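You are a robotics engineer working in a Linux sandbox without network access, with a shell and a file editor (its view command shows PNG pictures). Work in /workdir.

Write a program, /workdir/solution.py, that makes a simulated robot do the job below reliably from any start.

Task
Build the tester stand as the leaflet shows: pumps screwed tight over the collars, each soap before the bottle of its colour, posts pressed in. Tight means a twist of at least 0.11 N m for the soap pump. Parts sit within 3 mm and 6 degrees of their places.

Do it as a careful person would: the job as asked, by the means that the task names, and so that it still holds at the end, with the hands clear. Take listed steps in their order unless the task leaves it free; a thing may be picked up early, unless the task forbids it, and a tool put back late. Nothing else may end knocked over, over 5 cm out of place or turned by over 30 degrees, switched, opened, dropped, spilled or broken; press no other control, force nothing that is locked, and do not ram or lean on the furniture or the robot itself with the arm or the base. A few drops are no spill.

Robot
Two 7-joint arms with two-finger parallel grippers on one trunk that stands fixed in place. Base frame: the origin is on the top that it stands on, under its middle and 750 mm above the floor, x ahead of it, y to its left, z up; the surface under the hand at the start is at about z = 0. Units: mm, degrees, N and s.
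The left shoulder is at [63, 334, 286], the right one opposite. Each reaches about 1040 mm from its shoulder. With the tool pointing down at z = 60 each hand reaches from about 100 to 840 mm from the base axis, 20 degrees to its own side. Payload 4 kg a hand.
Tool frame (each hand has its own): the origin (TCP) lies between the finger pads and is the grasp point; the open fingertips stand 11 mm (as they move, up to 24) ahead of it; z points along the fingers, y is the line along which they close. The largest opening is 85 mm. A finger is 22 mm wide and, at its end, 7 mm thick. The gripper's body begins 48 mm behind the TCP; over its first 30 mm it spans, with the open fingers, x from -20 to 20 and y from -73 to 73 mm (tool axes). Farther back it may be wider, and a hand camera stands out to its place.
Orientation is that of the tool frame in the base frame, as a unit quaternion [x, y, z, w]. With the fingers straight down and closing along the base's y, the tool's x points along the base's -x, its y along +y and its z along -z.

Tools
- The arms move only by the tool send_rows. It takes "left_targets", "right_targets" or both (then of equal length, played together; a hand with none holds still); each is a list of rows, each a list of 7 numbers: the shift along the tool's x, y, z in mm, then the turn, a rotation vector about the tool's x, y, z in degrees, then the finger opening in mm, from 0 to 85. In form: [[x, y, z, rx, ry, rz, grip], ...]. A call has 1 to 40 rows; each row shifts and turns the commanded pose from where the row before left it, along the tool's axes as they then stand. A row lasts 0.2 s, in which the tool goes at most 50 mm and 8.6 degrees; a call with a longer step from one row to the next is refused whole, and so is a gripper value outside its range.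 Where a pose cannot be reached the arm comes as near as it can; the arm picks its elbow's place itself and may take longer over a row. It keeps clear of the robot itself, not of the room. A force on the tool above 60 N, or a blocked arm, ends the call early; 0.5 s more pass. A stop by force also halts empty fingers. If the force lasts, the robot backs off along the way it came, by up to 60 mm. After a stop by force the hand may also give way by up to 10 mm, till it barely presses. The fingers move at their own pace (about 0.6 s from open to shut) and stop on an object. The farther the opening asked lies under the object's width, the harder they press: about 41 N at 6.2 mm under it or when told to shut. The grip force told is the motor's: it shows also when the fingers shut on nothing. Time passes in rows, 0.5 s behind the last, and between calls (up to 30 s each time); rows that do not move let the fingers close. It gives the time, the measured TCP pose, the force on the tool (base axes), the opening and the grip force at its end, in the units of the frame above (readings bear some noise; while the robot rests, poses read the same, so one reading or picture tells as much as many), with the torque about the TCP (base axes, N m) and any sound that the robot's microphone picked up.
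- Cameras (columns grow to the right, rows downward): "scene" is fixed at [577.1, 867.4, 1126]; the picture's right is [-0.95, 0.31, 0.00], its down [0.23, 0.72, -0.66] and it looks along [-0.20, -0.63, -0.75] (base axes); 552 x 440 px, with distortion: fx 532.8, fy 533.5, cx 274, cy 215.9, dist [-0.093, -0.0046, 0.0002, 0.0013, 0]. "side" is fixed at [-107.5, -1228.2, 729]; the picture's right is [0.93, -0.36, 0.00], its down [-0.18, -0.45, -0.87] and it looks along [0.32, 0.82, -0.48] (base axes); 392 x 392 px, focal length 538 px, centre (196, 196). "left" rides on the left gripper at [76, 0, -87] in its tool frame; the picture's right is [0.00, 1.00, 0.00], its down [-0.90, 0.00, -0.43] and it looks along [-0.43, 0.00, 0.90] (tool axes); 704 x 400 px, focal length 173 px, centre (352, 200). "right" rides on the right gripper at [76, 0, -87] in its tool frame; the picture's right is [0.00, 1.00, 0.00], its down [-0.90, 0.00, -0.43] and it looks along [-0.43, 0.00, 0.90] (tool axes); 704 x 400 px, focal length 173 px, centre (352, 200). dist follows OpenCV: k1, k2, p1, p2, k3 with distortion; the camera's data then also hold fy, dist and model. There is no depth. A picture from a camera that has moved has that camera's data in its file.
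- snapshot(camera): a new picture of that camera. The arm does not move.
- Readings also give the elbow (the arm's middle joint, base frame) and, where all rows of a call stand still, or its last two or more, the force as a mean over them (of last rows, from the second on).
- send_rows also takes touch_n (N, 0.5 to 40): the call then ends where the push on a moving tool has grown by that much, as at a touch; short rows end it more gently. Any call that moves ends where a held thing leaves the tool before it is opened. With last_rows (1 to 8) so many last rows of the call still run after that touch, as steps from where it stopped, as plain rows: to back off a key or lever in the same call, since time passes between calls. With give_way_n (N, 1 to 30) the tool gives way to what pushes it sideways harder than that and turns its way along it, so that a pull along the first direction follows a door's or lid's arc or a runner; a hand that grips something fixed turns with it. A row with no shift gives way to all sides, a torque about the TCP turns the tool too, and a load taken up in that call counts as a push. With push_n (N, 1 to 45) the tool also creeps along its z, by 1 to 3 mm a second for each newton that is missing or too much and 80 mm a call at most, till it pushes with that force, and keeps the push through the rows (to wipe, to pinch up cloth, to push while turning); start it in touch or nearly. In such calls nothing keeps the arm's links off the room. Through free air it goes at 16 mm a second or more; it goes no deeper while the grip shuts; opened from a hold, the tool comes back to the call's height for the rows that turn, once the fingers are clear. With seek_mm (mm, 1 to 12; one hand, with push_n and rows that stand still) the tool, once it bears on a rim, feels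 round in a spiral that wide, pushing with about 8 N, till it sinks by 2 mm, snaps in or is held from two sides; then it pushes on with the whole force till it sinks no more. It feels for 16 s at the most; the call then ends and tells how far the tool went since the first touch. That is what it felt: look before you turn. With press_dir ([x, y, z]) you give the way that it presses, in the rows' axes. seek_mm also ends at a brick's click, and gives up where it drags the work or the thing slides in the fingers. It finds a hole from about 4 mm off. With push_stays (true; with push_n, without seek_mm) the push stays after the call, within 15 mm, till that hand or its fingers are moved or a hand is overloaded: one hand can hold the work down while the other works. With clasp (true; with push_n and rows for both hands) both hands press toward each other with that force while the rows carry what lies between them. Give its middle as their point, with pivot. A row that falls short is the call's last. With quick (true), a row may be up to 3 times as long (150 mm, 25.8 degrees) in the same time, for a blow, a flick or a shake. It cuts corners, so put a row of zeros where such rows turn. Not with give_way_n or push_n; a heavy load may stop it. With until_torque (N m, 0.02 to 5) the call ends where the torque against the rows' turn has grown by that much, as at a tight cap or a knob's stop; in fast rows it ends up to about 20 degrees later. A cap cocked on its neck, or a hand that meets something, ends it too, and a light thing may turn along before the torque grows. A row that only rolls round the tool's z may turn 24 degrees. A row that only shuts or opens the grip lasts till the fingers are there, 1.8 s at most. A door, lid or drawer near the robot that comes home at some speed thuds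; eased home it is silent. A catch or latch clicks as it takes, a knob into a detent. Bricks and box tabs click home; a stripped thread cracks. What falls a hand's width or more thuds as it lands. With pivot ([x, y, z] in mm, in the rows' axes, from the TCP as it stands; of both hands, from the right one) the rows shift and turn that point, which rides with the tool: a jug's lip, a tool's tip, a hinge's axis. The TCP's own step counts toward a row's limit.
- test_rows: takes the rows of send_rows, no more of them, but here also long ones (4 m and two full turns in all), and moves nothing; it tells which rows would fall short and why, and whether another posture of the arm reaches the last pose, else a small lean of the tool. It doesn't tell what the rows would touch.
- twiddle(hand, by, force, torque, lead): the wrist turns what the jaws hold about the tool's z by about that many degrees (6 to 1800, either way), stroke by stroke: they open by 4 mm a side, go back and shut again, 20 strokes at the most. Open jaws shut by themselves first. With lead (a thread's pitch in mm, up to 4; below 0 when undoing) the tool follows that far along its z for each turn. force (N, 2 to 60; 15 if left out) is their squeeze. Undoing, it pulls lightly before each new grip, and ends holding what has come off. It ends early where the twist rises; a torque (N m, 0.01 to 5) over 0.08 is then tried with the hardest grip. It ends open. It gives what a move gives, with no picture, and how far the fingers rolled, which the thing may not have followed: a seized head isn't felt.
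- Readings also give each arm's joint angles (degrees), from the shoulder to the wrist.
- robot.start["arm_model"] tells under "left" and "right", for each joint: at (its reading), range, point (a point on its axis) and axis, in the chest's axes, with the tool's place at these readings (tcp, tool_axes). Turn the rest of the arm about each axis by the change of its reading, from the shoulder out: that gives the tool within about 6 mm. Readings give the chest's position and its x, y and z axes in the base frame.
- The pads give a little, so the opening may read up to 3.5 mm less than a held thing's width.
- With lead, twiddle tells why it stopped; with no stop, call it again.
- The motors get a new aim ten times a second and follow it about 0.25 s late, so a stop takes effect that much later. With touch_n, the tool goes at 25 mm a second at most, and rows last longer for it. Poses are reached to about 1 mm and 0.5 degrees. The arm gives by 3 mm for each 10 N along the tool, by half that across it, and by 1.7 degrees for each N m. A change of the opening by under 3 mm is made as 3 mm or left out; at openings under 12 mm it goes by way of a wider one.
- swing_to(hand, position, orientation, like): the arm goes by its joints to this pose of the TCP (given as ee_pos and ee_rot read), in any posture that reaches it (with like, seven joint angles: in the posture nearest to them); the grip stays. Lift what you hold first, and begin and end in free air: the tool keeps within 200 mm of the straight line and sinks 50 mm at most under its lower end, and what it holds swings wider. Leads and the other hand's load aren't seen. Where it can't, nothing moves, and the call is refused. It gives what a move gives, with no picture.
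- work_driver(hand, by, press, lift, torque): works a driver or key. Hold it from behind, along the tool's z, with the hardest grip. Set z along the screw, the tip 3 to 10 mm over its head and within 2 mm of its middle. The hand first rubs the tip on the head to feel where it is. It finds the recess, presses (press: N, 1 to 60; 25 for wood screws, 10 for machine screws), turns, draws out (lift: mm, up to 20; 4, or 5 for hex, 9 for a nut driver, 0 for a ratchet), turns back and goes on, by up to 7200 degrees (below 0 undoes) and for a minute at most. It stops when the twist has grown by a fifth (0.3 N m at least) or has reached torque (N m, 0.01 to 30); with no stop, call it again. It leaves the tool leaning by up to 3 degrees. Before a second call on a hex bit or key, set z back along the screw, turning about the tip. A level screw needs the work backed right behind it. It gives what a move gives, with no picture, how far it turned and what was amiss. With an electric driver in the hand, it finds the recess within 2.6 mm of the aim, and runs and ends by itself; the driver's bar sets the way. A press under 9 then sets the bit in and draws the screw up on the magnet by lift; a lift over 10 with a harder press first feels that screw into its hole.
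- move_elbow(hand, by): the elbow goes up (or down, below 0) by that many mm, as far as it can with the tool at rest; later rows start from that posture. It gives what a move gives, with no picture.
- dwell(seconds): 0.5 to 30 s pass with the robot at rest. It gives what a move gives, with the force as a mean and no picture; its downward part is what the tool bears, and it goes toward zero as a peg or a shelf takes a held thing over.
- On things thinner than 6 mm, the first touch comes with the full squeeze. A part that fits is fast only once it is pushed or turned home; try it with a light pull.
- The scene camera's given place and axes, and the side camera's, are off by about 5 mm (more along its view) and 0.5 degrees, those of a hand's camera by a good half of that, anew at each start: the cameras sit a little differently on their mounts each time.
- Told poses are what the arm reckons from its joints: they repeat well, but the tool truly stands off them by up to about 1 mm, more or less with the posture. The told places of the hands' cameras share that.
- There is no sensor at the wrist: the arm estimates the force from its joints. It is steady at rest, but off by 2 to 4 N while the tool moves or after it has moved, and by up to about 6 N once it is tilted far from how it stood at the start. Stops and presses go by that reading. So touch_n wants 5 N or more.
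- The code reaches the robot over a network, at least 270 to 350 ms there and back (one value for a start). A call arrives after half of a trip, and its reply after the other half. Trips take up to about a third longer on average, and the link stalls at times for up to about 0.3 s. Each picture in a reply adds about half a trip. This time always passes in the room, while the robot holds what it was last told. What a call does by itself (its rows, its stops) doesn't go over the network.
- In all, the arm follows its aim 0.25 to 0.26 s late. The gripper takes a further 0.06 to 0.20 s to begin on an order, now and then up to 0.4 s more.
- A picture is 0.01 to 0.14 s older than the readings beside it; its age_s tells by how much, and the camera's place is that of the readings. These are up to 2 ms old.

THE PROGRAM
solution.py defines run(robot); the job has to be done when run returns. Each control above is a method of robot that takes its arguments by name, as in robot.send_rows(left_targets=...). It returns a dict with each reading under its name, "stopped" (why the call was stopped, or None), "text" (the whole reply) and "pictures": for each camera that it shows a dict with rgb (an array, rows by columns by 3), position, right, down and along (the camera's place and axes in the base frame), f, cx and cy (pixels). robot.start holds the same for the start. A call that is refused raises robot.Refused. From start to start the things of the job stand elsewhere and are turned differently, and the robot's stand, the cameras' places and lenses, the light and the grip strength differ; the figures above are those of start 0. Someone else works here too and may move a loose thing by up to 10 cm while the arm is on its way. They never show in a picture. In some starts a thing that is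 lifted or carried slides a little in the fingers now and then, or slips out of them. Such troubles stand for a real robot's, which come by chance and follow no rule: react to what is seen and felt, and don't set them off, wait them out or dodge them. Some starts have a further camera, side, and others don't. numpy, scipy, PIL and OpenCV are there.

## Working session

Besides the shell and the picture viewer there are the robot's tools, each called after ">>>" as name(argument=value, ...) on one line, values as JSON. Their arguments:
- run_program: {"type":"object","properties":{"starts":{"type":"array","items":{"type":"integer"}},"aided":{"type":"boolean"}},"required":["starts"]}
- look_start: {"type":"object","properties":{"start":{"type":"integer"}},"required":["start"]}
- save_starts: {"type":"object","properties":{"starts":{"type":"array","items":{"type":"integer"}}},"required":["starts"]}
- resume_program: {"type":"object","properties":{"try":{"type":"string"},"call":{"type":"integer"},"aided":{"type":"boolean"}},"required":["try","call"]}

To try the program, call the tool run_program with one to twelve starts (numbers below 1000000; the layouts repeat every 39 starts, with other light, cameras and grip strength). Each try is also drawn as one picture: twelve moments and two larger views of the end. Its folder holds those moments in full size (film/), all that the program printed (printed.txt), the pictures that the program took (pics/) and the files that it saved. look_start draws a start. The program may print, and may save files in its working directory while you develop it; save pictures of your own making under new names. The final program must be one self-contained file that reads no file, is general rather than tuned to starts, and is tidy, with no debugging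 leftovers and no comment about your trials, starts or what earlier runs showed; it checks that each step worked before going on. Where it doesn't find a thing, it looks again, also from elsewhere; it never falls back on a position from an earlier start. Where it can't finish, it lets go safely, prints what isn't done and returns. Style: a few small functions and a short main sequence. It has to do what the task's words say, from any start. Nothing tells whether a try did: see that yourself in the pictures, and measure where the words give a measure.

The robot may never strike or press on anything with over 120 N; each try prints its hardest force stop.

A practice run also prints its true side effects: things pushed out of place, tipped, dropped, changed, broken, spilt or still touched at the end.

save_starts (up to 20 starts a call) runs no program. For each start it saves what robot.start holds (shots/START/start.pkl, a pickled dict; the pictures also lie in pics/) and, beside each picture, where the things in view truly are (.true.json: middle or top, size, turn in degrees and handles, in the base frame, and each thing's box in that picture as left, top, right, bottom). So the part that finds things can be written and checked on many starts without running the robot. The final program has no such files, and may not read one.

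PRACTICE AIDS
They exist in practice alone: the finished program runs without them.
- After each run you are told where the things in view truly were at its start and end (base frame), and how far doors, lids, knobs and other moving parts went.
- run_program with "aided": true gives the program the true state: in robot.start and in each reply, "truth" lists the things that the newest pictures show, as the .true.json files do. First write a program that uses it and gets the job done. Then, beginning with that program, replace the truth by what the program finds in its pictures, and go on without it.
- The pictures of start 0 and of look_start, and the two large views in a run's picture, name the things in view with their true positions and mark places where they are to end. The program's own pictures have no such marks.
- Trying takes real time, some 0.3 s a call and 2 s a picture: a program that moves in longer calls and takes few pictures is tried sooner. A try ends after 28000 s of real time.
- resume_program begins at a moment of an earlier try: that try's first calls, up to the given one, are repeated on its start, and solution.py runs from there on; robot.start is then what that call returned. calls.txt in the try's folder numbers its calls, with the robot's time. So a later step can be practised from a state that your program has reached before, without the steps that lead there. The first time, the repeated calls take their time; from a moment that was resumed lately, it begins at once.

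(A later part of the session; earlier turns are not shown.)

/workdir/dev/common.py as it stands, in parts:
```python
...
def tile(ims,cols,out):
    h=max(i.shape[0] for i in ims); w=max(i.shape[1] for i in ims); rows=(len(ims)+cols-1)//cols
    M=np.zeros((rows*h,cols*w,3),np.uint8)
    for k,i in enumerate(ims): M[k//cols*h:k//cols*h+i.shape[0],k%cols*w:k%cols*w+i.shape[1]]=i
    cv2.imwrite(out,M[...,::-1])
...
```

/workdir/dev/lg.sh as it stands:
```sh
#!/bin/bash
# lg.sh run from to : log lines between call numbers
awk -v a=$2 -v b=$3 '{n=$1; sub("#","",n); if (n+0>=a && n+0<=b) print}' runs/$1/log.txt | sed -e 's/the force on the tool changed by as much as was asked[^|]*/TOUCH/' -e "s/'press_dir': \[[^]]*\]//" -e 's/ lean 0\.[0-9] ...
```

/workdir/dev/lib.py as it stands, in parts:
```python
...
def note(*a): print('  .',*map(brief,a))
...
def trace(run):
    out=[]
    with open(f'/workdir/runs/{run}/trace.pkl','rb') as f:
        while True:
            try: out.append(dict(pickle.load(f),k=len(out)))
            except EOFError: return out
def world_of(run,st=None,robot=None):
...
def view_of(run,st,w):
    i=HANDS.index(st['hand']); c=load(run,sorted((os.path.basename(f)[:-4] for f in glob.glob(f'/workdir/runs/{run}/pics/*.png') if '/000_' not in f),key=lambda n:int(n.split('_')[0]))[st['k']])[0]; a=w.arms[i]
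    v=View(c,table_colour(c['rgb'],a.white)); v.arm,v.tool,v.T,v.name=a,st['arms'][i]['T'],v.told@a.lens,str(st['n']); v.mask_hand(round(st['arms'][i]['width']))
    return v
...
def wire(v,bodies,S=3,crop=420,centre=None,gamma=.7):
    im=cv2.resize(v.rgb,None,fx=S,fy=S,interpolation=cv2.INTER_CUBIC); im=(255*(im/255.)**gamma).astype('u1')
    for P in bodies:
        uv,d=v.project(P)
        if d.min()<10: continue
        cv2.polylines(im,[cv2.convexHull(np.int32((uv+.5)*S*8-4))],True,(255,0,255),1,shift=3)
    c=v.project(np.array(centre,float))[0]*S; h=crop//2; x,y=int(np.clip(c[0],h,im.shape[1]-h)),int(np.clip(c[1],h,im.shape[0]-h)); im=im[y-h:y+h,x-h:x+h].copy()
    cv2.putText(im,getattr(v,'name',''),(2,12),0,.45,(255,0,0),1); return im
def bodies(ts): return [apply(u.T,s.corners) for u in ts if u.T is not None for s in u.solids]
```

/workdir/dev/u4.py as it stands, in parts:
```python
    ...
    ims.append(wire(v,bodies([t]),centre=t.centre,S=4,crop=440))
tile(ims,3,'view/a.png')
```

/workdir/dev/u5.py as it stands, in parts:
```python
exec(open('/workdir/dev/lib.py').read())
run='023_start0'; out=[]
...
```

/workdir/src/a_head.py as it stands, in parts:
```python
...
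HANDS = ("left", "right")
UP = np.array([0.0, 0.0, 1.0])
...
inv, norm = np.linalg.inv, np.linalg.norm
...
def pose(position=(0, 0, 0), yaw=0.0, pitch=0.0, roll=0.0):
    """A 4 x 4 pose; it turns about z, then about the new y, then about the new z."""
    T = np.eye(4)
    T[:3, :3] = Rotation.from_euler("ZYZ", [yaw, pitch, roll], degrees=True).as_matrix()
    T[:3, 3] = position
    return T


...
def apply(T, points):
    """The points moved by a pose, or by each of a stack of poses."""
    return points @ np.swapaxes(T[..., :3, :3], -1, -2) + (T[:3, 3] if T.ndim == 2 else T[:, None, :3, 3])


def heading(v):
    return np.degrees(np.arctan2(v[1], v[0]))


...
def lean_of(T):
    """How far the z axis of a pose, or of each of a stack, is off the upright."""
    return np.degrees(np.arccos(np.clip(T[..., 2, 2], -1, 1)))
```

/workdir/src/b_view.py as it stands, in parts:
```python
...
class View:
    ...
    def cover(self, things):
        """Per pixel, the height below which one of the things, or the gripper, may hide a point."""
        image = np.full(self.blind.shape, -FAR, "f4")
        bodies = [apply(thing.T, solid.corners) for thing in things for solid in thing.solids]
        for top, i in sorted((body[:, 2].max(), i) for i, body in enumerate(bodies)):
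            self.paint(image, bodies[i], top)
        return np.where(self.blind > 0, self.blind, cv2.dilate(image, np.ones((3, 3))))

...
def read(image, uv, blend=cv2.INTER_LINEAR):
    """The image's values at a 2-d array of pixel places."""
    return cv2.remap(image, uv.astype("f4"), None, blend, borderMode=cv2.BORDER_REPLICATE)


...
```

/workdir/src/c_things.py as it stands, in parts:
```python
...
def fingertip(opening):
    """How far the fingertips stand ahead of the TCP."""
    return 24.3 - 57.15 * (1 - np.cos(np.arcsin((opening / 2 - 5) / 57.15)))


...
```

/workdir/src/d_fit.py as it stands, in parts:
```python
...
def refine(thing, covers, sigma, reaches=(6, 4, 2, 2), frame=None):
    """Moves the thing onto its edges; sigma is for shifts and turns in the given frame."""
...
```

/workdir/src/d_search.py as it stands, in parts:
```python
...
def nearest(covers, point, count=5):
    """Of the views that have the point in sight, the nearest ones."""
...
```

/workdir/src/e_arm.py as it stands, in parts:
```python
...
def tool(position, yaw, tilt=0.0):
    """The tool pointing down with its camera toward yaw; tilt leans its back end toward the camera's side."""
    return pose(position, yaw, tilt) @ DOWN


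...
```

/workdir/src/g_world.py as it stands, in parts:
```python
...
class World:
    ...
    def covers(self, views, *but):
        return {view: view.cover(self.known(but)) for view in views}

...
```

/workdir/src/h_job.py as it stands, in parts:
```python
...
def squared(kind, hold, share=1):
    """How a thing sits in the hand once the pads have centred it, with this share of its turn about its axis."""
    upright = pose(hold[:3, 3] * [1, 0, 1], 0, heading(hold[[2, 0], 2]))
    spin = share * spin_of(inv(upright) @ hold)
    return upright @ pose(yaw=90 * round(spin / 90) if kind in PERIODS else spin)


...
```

View /workdir/runs/023_start0/film.png

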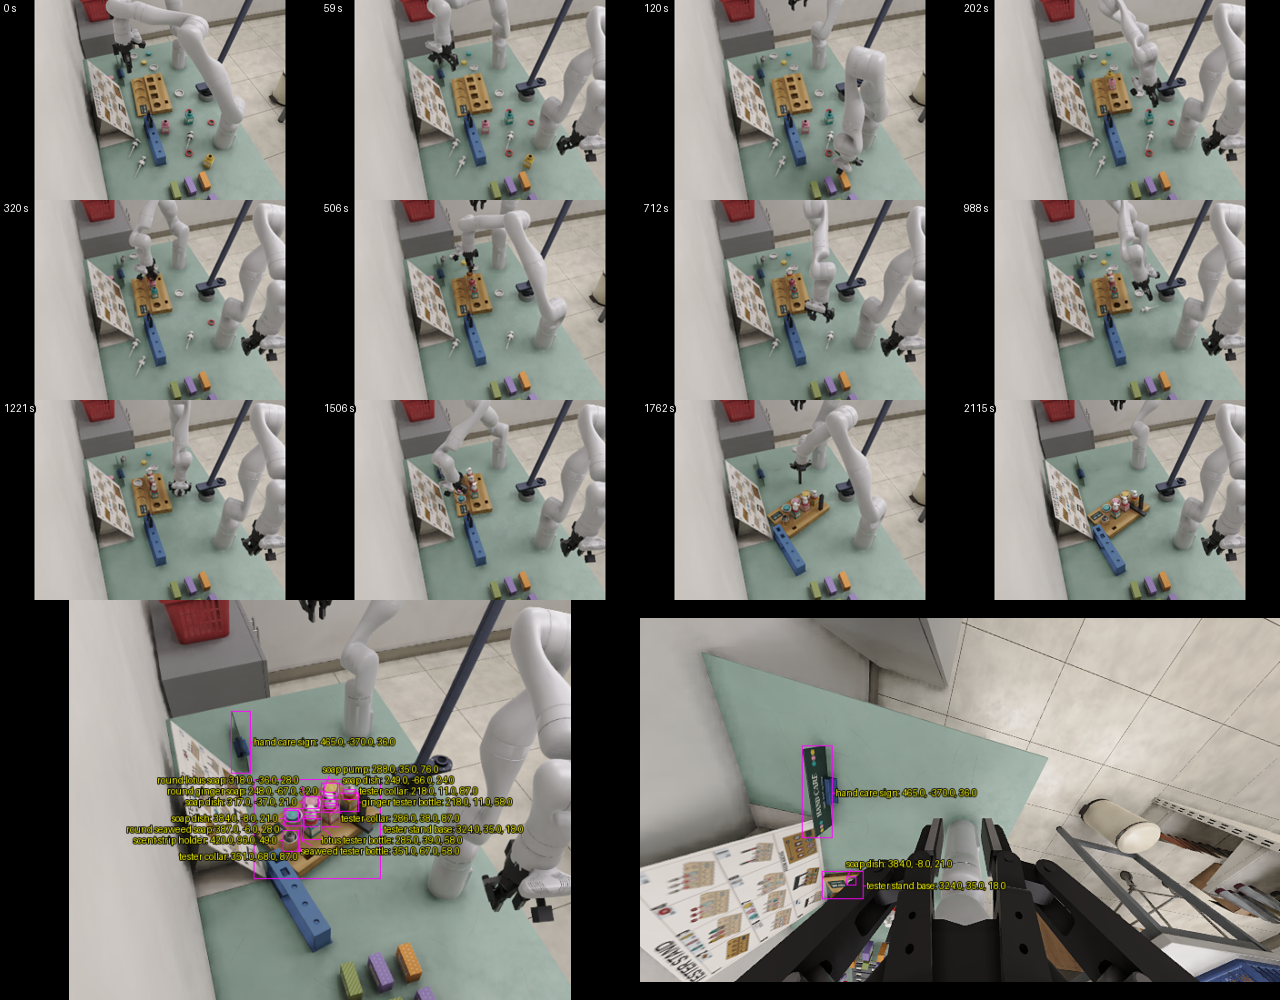

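```bash
cd /workdir && dev/lg.sh 023_start0 248 345 150 | grep -v "find base\|look$" | grep -v " w60\| w4[24]\.[0-9] F[^|]*q7 [-0-9]* $" | head -90
```

```text
  249 r [273.4 209.7 161.8 yaw 47.4] w85.2 F[-2.1 -1.3  0.1] q3 -13 q7 -28 
  250 r [211.7 246.2 161.4 yaw 53.0] w85.2 F[ 0.   0.2 -0.3] q3 -14 q7 -29 
#251 t714 find pump 0.65 [219.1 256.4 14.2 yaw -127.2 lean 88.4] moved 1.18 1
#251 t714 plan pump [219.0 256.2 13.6 yaw -127.2 lean 87.7] 4.80 right [212.8 248.0 31.1 yaw 52.8 lean 2.3] [263.4 291.6 31.4 yaw 135.0] 28.70
  252 r [212.3 248.4 111.6 yaw 53.0 lean 2.2] w85.2 F[ 0.5  0.4 -1.4] q3 -14 q7 -28 
#253 t718 find pump 0.59 [219.2 256.4 13.8 yaw -127.2 lean 87.3] moved 0.30 1
#253 t718 plan pump [219.1 256.4 13.7 yaw -127.2 lean 87.2] 4.79 right [213.0 248.3 31.3 yaw 52.8 lean 2.8] [263.4 291.6 31.4 yaw 135.0] 28.70
  254 r [212.5 248.4 111.8 yaw 53.0 lean 2.2] w38.4 F[ 0.5  0.4 -1.1] q3 -14 q7 -28 
  255 r T8 [212.6 247.6 31.3 yaw 53.0 lean 2.8] w38.4 F[-2.8  0.4  1.5] q3 -13 q7 -29 
  256 r [212.6 247.6 31.3 yaw 53.0 lean 2.8] w28.7 F[-3.   0.3  1.5] q3 -13 q7 -29 
  257 r [212.5 247.7 82.6 yaw 53.0 lean 2.8] w28.7 F[-0.1  0.9 -1.1] q3 -13 q7 -28 
#258 t731 hold pump 0.54 slid 1.65 [-0.6 -0.1  0.9] [-0.   1.  -0.4]
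  259 r [263.6 291.5 71.6 yaw 134.7] w28.7 F[-2.7 -0.6  0.5] q3 -29 q7 49 
#260 t736 hold pump 0.68 slid 2.18 [ 1.1 -0.5 -1. ] [-0.  -1.1 -0. ]
  261 r T6 [265.1 291.7 31.8 yaw 134.6] w28.7 F[-2.7 -2.8  1. ] q3 -29 q7 49 stopped in row 14 (right hand): TOUCH
  262 r [264.4 290.8 31.8 yaw 134.7] w54.7 F[-2.2 -2.5  1.4] q3 -28 q7 49 
  263 r [264.6 290.8 92.3 yaw 134.7] w54.7 F[-1.5  0.4 -1.4] q3 -30 q7 50 
#264 t744 find pump 0.60 [254.3 299.3 14.0 yaw -45.3 lean 88.7] moved 1.99 1
#264 t744 STEP pump at [-34, 19] [254.3 299.3 14.0 yaw -45.3 lean 88.7] [inf 2.8] inf
  265 r [268.7 285.8 158.3 yaw 134.2 lean 33.6] w85.2 F[-2.1 -0.8 -2.5] q3 -49 q7 68 
#266 t750 find pump 0.62 [254.7 298.5 13.1 yaw -45.1 lean 89.4] moved 1.22 1
#266 t750 plan pump [254.7 298.5 12.7 yaw -45.2 lean 89.8] 2.74 right [269.3 283.8 26.8 yaw 134.8 lean 34.8] [297.5 -137.9 119.3 yaw 128.9 lean 55.0] 
  267 r move_ {'by': 50.2124982893414} [268.8 285.6 158.1 yaw 134.2 lean 33.6] w85.2 F[-2.5  0.5 -2.7] q3 -16 q7 89 
  268 r [269.3 283.5 107.8 yaw 135.1 lean 35.1] w85.2 F[-2.3 -1.3 -0.7] q3 -18 q7 94 
#269 t756 find pump 0.62 [255.0 299.0 12.2 yaw -45.2 lean 89.2] moved 0.81 1
#269 t756 plan pump [254.9 298.9 12.6 yaw -45.1 lean 89.6] 2.73 right [269.5 284.2 26.7 yaw 134.9 lean 34.6] [297.5 -137.9 119.3 yaw 128.9 lean 55.0] 
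  270 r [269.2 283.5 108.1 yaw 135.1 lean 34.9] w38.8 F[-2.4 -1.2 -0.6] q3 -18 q7 94 
  271 r T8 [270.3 284.1 27.0 yaw 135.2 lean 34.5] w38.8 F[-0.4 -1.  -2.2] q3 -18 q7 100 
  272 r [270.2 284.2 27.0 yaw 135.2 lean 34.5] w28.7 F[-0.5 -0.9 -1.8] q3 -18 q7 100 
  273 r [270.1 284.7 77.7 yaw 135.3 lean 34.5] w28.7 F[-2.8 -0.3 -1.4] q3 -18 q7 96 
#274 t768 hold pump 0.81 slid 5.47 [-0.6 -0.4 -0.1] [ 0.1 -3.5 -0.1]
  275 r [297.2 -138.0 227.2 yaw 129.3 lean 55.1] w28.7 F[-0.1 -2.4  1.4] q3 8 q7 32 
#276 t775 hold pump 0.93 slid 6.33 [ 0.9 -0.2 -0.7] [-0.   3.6  0.1]
  277 r T8 [297.3 -137.4 204.4 yaw 128.9 lean 54.8] w28.7 F[1.3 0.4 1.7] q3 8 q7 29 
#278 t778 hold pump 0.89 slid 1.51 [-0.8 -0.1 -0.9] [ 0.1  0.4 -0.1]
  279 r T6 [298.7 -138.3 117.8 yaw 128.6 lean 55.9] w28.7 F[-0.3 -0.2  1.2] q3 8 q7 20 stopped in row 31 (right hand): TOUCH
#279 t786 short -0.52 [ 1.1 -0.4]
  280 r [298.7 -138.3 117.8 yaw 128.6 lean 55.9] w54.1 F[-0.2 -0.3  0.6] q3 8 q7 20 
  281 r [298.1 -137.8 178.3 yaw 128.6 lean 55.8] w54.1 F[ 1.6 -0.4  1.2] q3 8 q7 26 
#283 t794 pump 0.92 0.99 0.27 [1.7 1.2 89.5 yaw 53.9] nozzle 53.90
  286 r [303.6 -146.2 129.5 yaw 137.5] w28.7 F[-1.5  1.2 -0.1] q3 5 q7 104 
  287 r [303.3 -145.9 137.7 yaw 1.1] w28.7 F[-1.  -2.1 -1.7] q3 37 q7 -19 
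  288 r T6 [304.3 -145.8 129.2 yaw 1.1] w28.7 F[ 0.5 -3.5  0.8] q3 36 q7 -17 stopped in row 9 (right hand): TOUCH
#288 t811 set [-31.3 18.7 101.2 yaw -82.5]
  289 r [303.2 -145.5 129.2 yaw 1.1] w54.4 F[-0.9 -2.8  0.1] q3 36 q7 -17 
  290 r [303.5 -146.4 179.0 yaw 1.1] w54.4 F[-1.2 -1.2  0.4] q3 38 q7 -25 
#292 t821 pump 0.83 0.99 0.15 [-0.7 2.3 89.2 yaw 102.5] nozzle 102.46
  295 r twidd {'by': 180.0, 'force': 15, 'torque': 0.18, 'lead': 3.0} [308.0 -147.8 128.4 yaw 6.3] w42.8 F[-2.2 -2.2 -0.3] q3 19 q7 -20 fingers rolled
#295 t836 stroke -180 180.00 180.00 None
#298 t845 pump 0.76 0.99 0.21 [-0.7 2.4 87.7 yaw 102.2] nozzle 102.23
  299 r [301.3 -148.2 177.4 yaw -173.3] w43.5 F[ 0.2 -0.7  1.4] q3 -8 q7 148 
  300 r T8 [300.9 -150.6 127.5 yaw -174.2] w43.5 F[-0.4 -0.4  0.5] q3 -7 q7 146 
  301 r twidd {'by': 180.0, 'force': 15, 'torque': 0.18, 'lead': 3.0} [307.8 -147.9 126.5 yaw 6.0] w43.5 F[-1.1 -0.7  0.3] q3 12 q7 -24 fingers rolled
#301 t860 stroke -180 180.00 360.00 None
  302 r [307.9 -147.8 177.2 yaw 5.8] w43.5 F[-3.9 -1.2 -0.3] q3 12 q7 -26 
#304 t868 pump 0.82 0.99 0.13 [-0.9 2.4 86.2 yaw 107.8] nozzle 107.76
  307 r twidd {'by': 180.0, 'force': 15, 'torque': 0.18, 'lead': 3.0} [308.4 -145.0 124.3 yaw 11.7] w44.0 F[-2.3 -1.2  0.3] q3 8 q7 -22 fingers rolled
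#307 t884 stroke -180 180.00 540.00 None
#310 t893 pump 0.75 0.99 0.24 [-0.2 2.1 84.7 yaw 108.2] nozzle 108.23
  313 r twidd {'by': 180.0, 'force': 15, 'torque': 0.18, 'lead': 3.0} [304.6 -148.7 125.1 yaw -172.3] w43.5 F[-1.  -0.3 -0.3] q3 -21 q7 139 fingers ro
#313 t912 stroke -180 42.00 582.00 the twist at the wrist rose to the torque asked for
  314 r [304.3 -148.5 175.7 yaw -172.2] w43.5 F[-0.9 -2.4 -1. ] q3 -24 q7 144 
#315 t914 pump 0.77 0.99 0.23 [-0.3 1.9 84.3 yaw 102.4] nozzle 102.40
#315 t914 STEP pump at [38, 19] [512.4 207.6 14.4 yaw -126.8 lean 90.1] [inf] 9.84
  316 r [123.1 -560.7 339.9 yaw -74.7] w43.5 F[-2.3 -1.4  0.6] q3 26 q7 -8 
  317 l [532.7 234.9 164.9 yaw 53.2] w84.8 F[-0.4  0.3 -0.3] q3 28 q7 -49 
#318 t934 find pump 0.56 [512.1 206.9 13.2 yaw -126.6 lean 89.8] moved 1.45 1
#318 t934 plan pump [511.9 206.5 12.3 yaw -126.6 lean 89.2] 9.38 left [532.9 234.9 32.0 yaw 53.4] [120.0 65.0 34.6 yaw 180.0] 4.60
  319 l [533.4 233.7 115.8 yaw 53.2] w84.8 F[-1.   1.6  0.9] q3 26 q7 -47 
#320 t939 find pump 0.51 [511.8 206.1 12.1 yaw -126.6 lean 89.1] moved 0.44 1
#320 t939 plan pump [511.8 206.2 11.9 yaw -126.6 lean 88.6] 9.38 left [533.0 234.7 31.3 yaw 53.4 lean 1.4] [120.0 65.0 34.6 yaw 180.0] 4.60
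  321 l [533.5 233.8 115.7 yaw 53.2] w14.5 F[-1.1  1.7  0.9] q3 26 q7 -47 
  322 l T8 [532.5 234.6 30.2 yaw 53.6 lean 1.3] w14.5 F[-1.   2.4  1.1] q3 21 q7 -43 
  323 l [532.6 234.6 30.4 yaw 53.6 lean 1.5] w4.1 F[-0.7  2.5  1.2] q3 21 q7 -43 
  324 l [532.0 234.4 80.5 yaw 53.6 lean 1.4] w4.1 F[-0.8 -0.8  0.1] q3 24 q7 -45 
#325 t952 hold pump 0.59 slid 0.69 [-0.   0.4  0. ] [-0.  -0.   0.4]
  326 l [119.9 66.2 73.6 yaw 179.7] w4.1 F[-1.   1.  -0.3] q3 -32 q7 70 
#327 t961 hold pump 0.96 slid 1.63 [-1.4 -0.2  0.3] [ 0.  -0.4 -0.3]
  328 l T6 [118.5 65.8 30.6 yaw -179.7] w4.1 F[0.  1.7 0.7] q3 -19 q7 60 stopped in row 13 (left hand): TOUCH
  329 l [118.7 64.6 30.8 yaw -179.7] w10.9 F[-0.2  1.8  1.4] q3 -19 q7 60 
  330 l [118.7 64.3 90.9 yaw -179.7] w10.9 F[-1.1  2.1 -0.4] q3 -37 q7 72 
#331 t969 find pump 0.55 [154.4 65.0 10.3 yaw 0.4 lean 88.1] moved 1.42 1
#331 t969 STEP pump at [38, 19] [154.4 65.0 10.3 yaw 0.4 lean 88.1] [4.3] inf
  332 l [120.4 562.1 341.7 yaw 75.2] w10.9 F[-1.1  1.6  0.4] q3 24 q7 -7 
  333 r [168.3 65.2 155.9 yaw -179.2 lean 18.4] w84.8 F[-1.   2.  -0.7] q3 -42 q7 104 
#334 t988 find pump 0.63 [152.3 64.5 9.0 yaw 0.3 lean 86.3] moved 2.53 1
#334 t988 plan pump [152.4 64.5 8.5 yaw 0.3 lean 85.5] 3.58 right [168.0 64.6 25.8 yaw -179.7 lean 15.5] [298.4 -67.9 115.3 yaw -36.1 lean 110.0] 28.7
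  335 r move_ {'by': 25.178905247792386} [167.9 64.9 156.3 yaw -179.4 lean 18.5] w84.8 F[0.5 0.3 0.4] q3 -19 q7 119 
  336 r [168.1 64.2 101.3 yaw -179.5 lean 15.3] w84.8 F[-0.9 -1.6 -2.1] q3 -18 q7 117 
#337 t994 find pump 0.63 [152.7 64.7 8.7 yaw 0.2 lean 85.4] moved 0.42 1
```

```bash
cd /workdir && cat > dev/u6.py <<'E'
exec(open('/workdir/dev/lib.py').read())
run=sys.argv[1]; prev=None; ims=[]
for st in trace(run):
    i=HANDS.index(st['hand']); d=st['arms'][i]
    if d['held'] is None or st['things'][d['held']][0]!='pump': prev=None; continue
    w=world_of(run,st); v=view_of(run,st,w); a=w.arms[i]; t=a.held
    if prev!=d['held']: hold=d['hold']; print()
    prev=d['held']; cov={v:v.cover([])}; out=''
    pads=pose(apply(a.T,np.array([0,0,fingertip(d['width'])-6])),heading(a.T[:,1])-90)
    for col in ('white','steel'):
        t.colour=col; t.T=a.T@hold; m=refine(t,cov,[2,.2,3,.2,1,.2],(8,5,3,2,2),pads); c=inv(pads)@t.T@inv(hold)@inv(a.T)@pads
        out+=f" | {m:.2f} {c[:3,3]} {Rotation.from_matrix(c[:3,:3]).as_rotvec(degrees=True)[1]:.1f}"
    print(st['n'],round(180-lean_of(a.T)),out)
    if len(ims)<12: ims.append(wire(v,bodies([t]),centre=t.centre,S=2,crop=380))
tile(ims,4,'view/a.png')
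E
python3 dev/u6.py 023_start0
```

```text
182 4  | 0.74 [0.8 0.1 0.1] -0.2 | 0.84 [ 0.8  0.1 -0. ] -0.2
184 70  | 0.22 [-2.9  0.2 -1.1] 0.3 | 0.15 [0.5 0.1 0.1] 0.0
186 72  | 0.26 [-2.2  0.1 -0.8] 0.0 | 0.17 [-0.3  0.  -0.5] 0.0

258 3  | 0.52 [ 0.6 -0.2 -1. ] 0.2 | 0.58 [ 2.4 -0.2 -2.2] 0.5
260 1  | 0.67 [-0.5 -0.5  0.2] -0.1 | 0.75 [ 2.5 -0.5 -2.1] 0.1

274 35  | 0.74 [ 0.2 -0.2 -0.4] -0.9 | 0.76 [ 0.2 -0.3 -0.4] -1.0
276 55  | 0.33 [-0.5 -0.2  0.1] 0.2 | 0.32 [-0.5 -0.2  0.1] 0.2
278 55  | 0.34 [ 0.  -0.2  0.5] -0.0 | 0.34 [ 0.1 -0.2  0.5] -0.0

325 1  | 0.67 [0.6 0.  0.3] 0.0 | 0.67 [0.6 0.  0.3] 0.0
327 0  | 0.96 [ 1.2 -0.   0.1] 0.0 | 0.96 [ 1.2 -0.   0.1] 0.0

342 16  | 0.73 [-0.3 -0.3  2.2] -0.2 | 0.75 [ 1.9 -0.3 -0.7] -0.3
344 70  | 0.12 [ 0.4 -0.1 -0.9] -0.1 | 0.10 [ 0.2 -0.1  0.9] -0.1
346 69  | 0.16 [-0.4 -0.1 -1.2] 0.1 | 0.12 [-0.1 -0.1  0.9] -0.0
350 70  | 0.15 [ 0.5 -0.1 -1.2] -0.1 | 0.12 [ 0.2 -0.1  0.5] -0.1
354 69  | 0.15 [ 0.  -0.1 -1. ] 0.0 | 0.13 [-0.2 -0.1  0.9] -0.0
358 69  | 0.15 [-0.  -0.1 -2.1] -0.0 | 0.12 [ 0.2 -0.1  0.4] -0.1
362 21  | 0.60 [-0.3 -0.5  3.1] -0.1 | 0.69 [ 2.2 -0.4  0.8] 0.4

377 34  | 0.64 [-0.6 -0.7 -1.6] -0.4 | 0.67 [-0.6 -0.8 -1.8] -0.3
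379 55  | 0.27 [-0.7 -0.4 -1. ] 0.2 | 0.26 [-0.7 -0.4 -1. ] 0.3
381 57  | 0.32 [-0.9 -0.2 -1.5] 0.3 | 0.32 [-1.  -0.2 -1.5] 0.3
```

View /workdir/view/a.png

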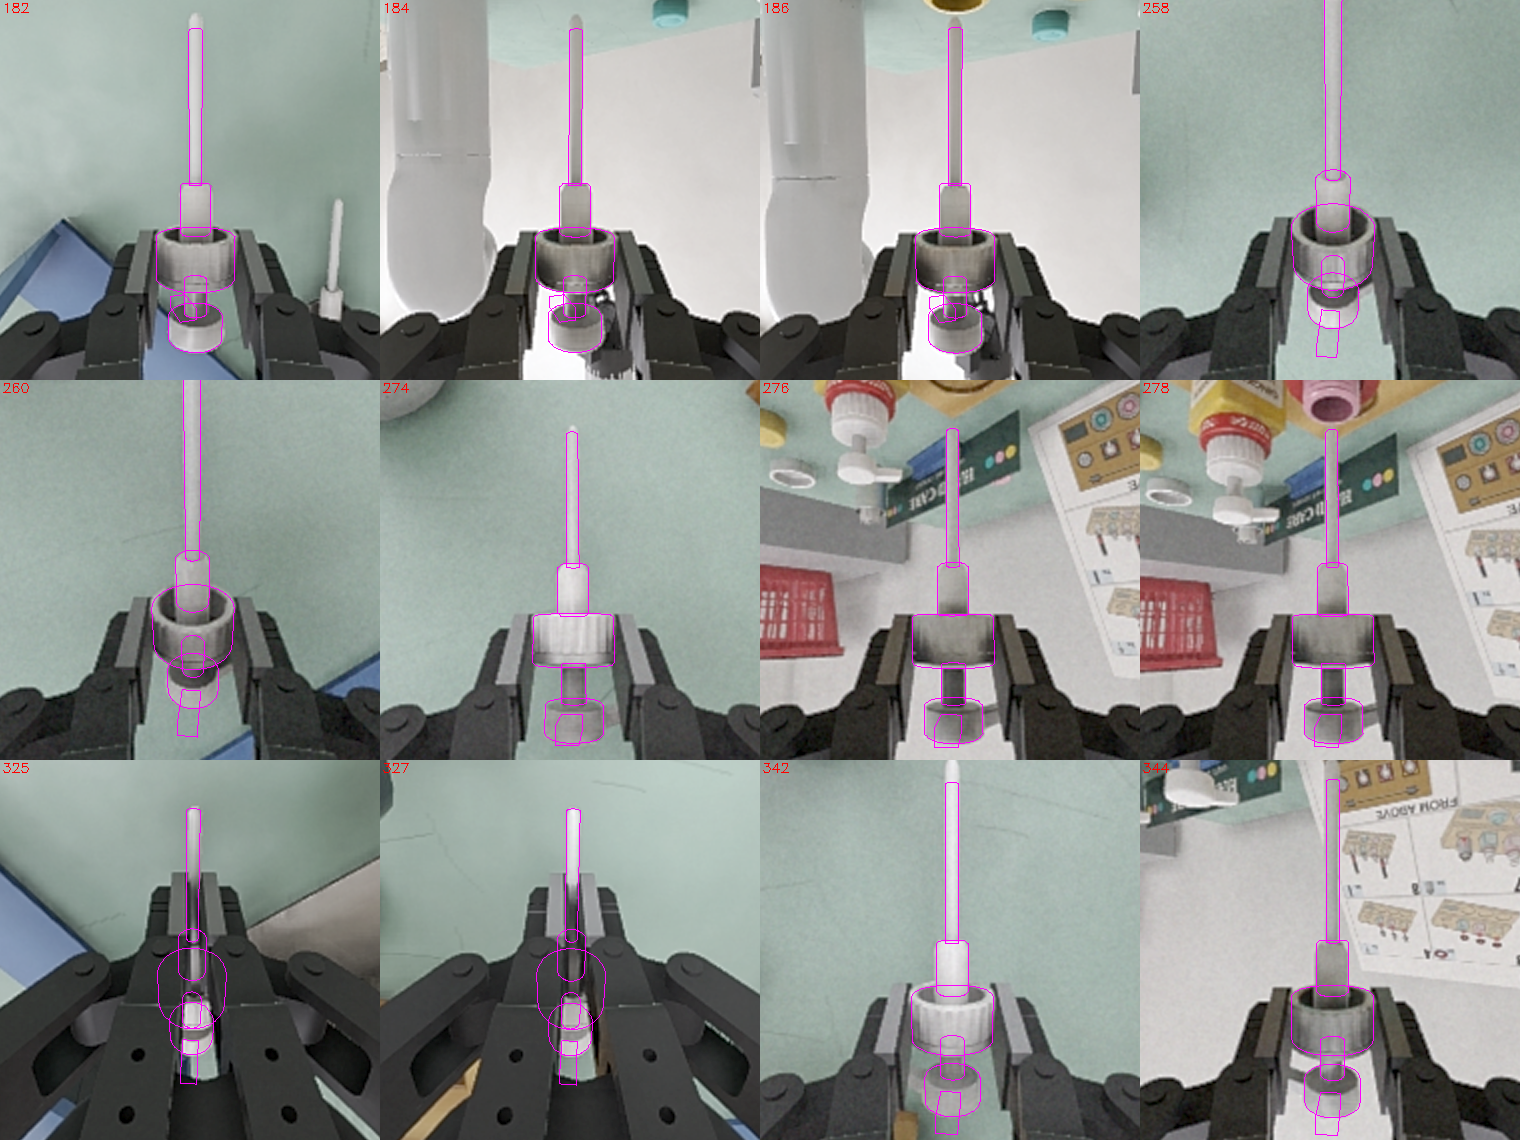

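```bash
cd /workdir && cat > dev/u7.py <<'E'
exec(open('/workdir/dev/lib.py').read())
run='023_start0'; TR=trace(run); w0=world_of(run)
def V(n):
    st=next(s for s in TR if s['n']>=n); w=world_of(run,st); return view_of(run,st,w),w
sv=[view_of(run,s,w0) for s in TR[:10]]
ims=[]
for ns,nh,Tg in (((174,176),182,(498.7,310.3,33.5)),((251,253),258,(212.6,247.6,31.3)),((318,320),325,(532.6,234.6,30.4))):
    vs=[V(n) for n in ns]; w=vs[0][1]
    t=min([t for t in w.things if t.kind=='pump' and t.T is not None and not t.placed],key=lambda t:norm(t.T[:2,3]-vs[1][0].tool[:2,3]))
    hv=[v for v,_ in vs]
    cov={**nearest(w0.covers(sv,*[u for u in w0.things if u.kind=='pump']),t.centre,5),**w.covers(hv,t)}
    m=refine(t,cov,[4,4,4,5,5,6],(6,4,2,2,2)); note('all',t.T,m,'lowest',[round(apply(t.T,s.corners)[:,2].min(),1) for s in t.solids])
    ims.append(wire(hv[1],bodies([t]),centre=t.centre,S=4,crop=500))
    v,w=V(nh); G=v.tool.copy(); G[:3,3]=Tg
    t.T=v.tool@squared('pump',inv(G)@t.T)
    ims.append(wire(v,bodies([t]),centre=apply(t.T,-35*UP),S=2,crop=500))
tile(ims,3,'view/a.png')
E
python3 dev/u7.py
```

```text
  . all [507.1 319.9 16.7 yaw -131.8 lean 77.7] 0.85 lowest [np.float64(2.8), np.float64(16.2), np.float64(13.4), np.float64(0.4), np.float64(7.4), np.float64(-0.8)]
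  . all [218.8 256.2 14.7 yaw -127.1 lean 90.9] 0.83 lowest [np.float64(0.1), np.float64(10.0), np.float64(4.1), np.float64(22.4), np.float64(9.1), np.float64(12.7)]
  . all [512.5 207.5 14.3 yaw -126.8 lean 90.2] 0.85 lowest [np.float64(-0.1), np.float64(10.0), np.float64(4.2), np.float64(22.6), np.float64(8.7), np.float64(12.1)]
```

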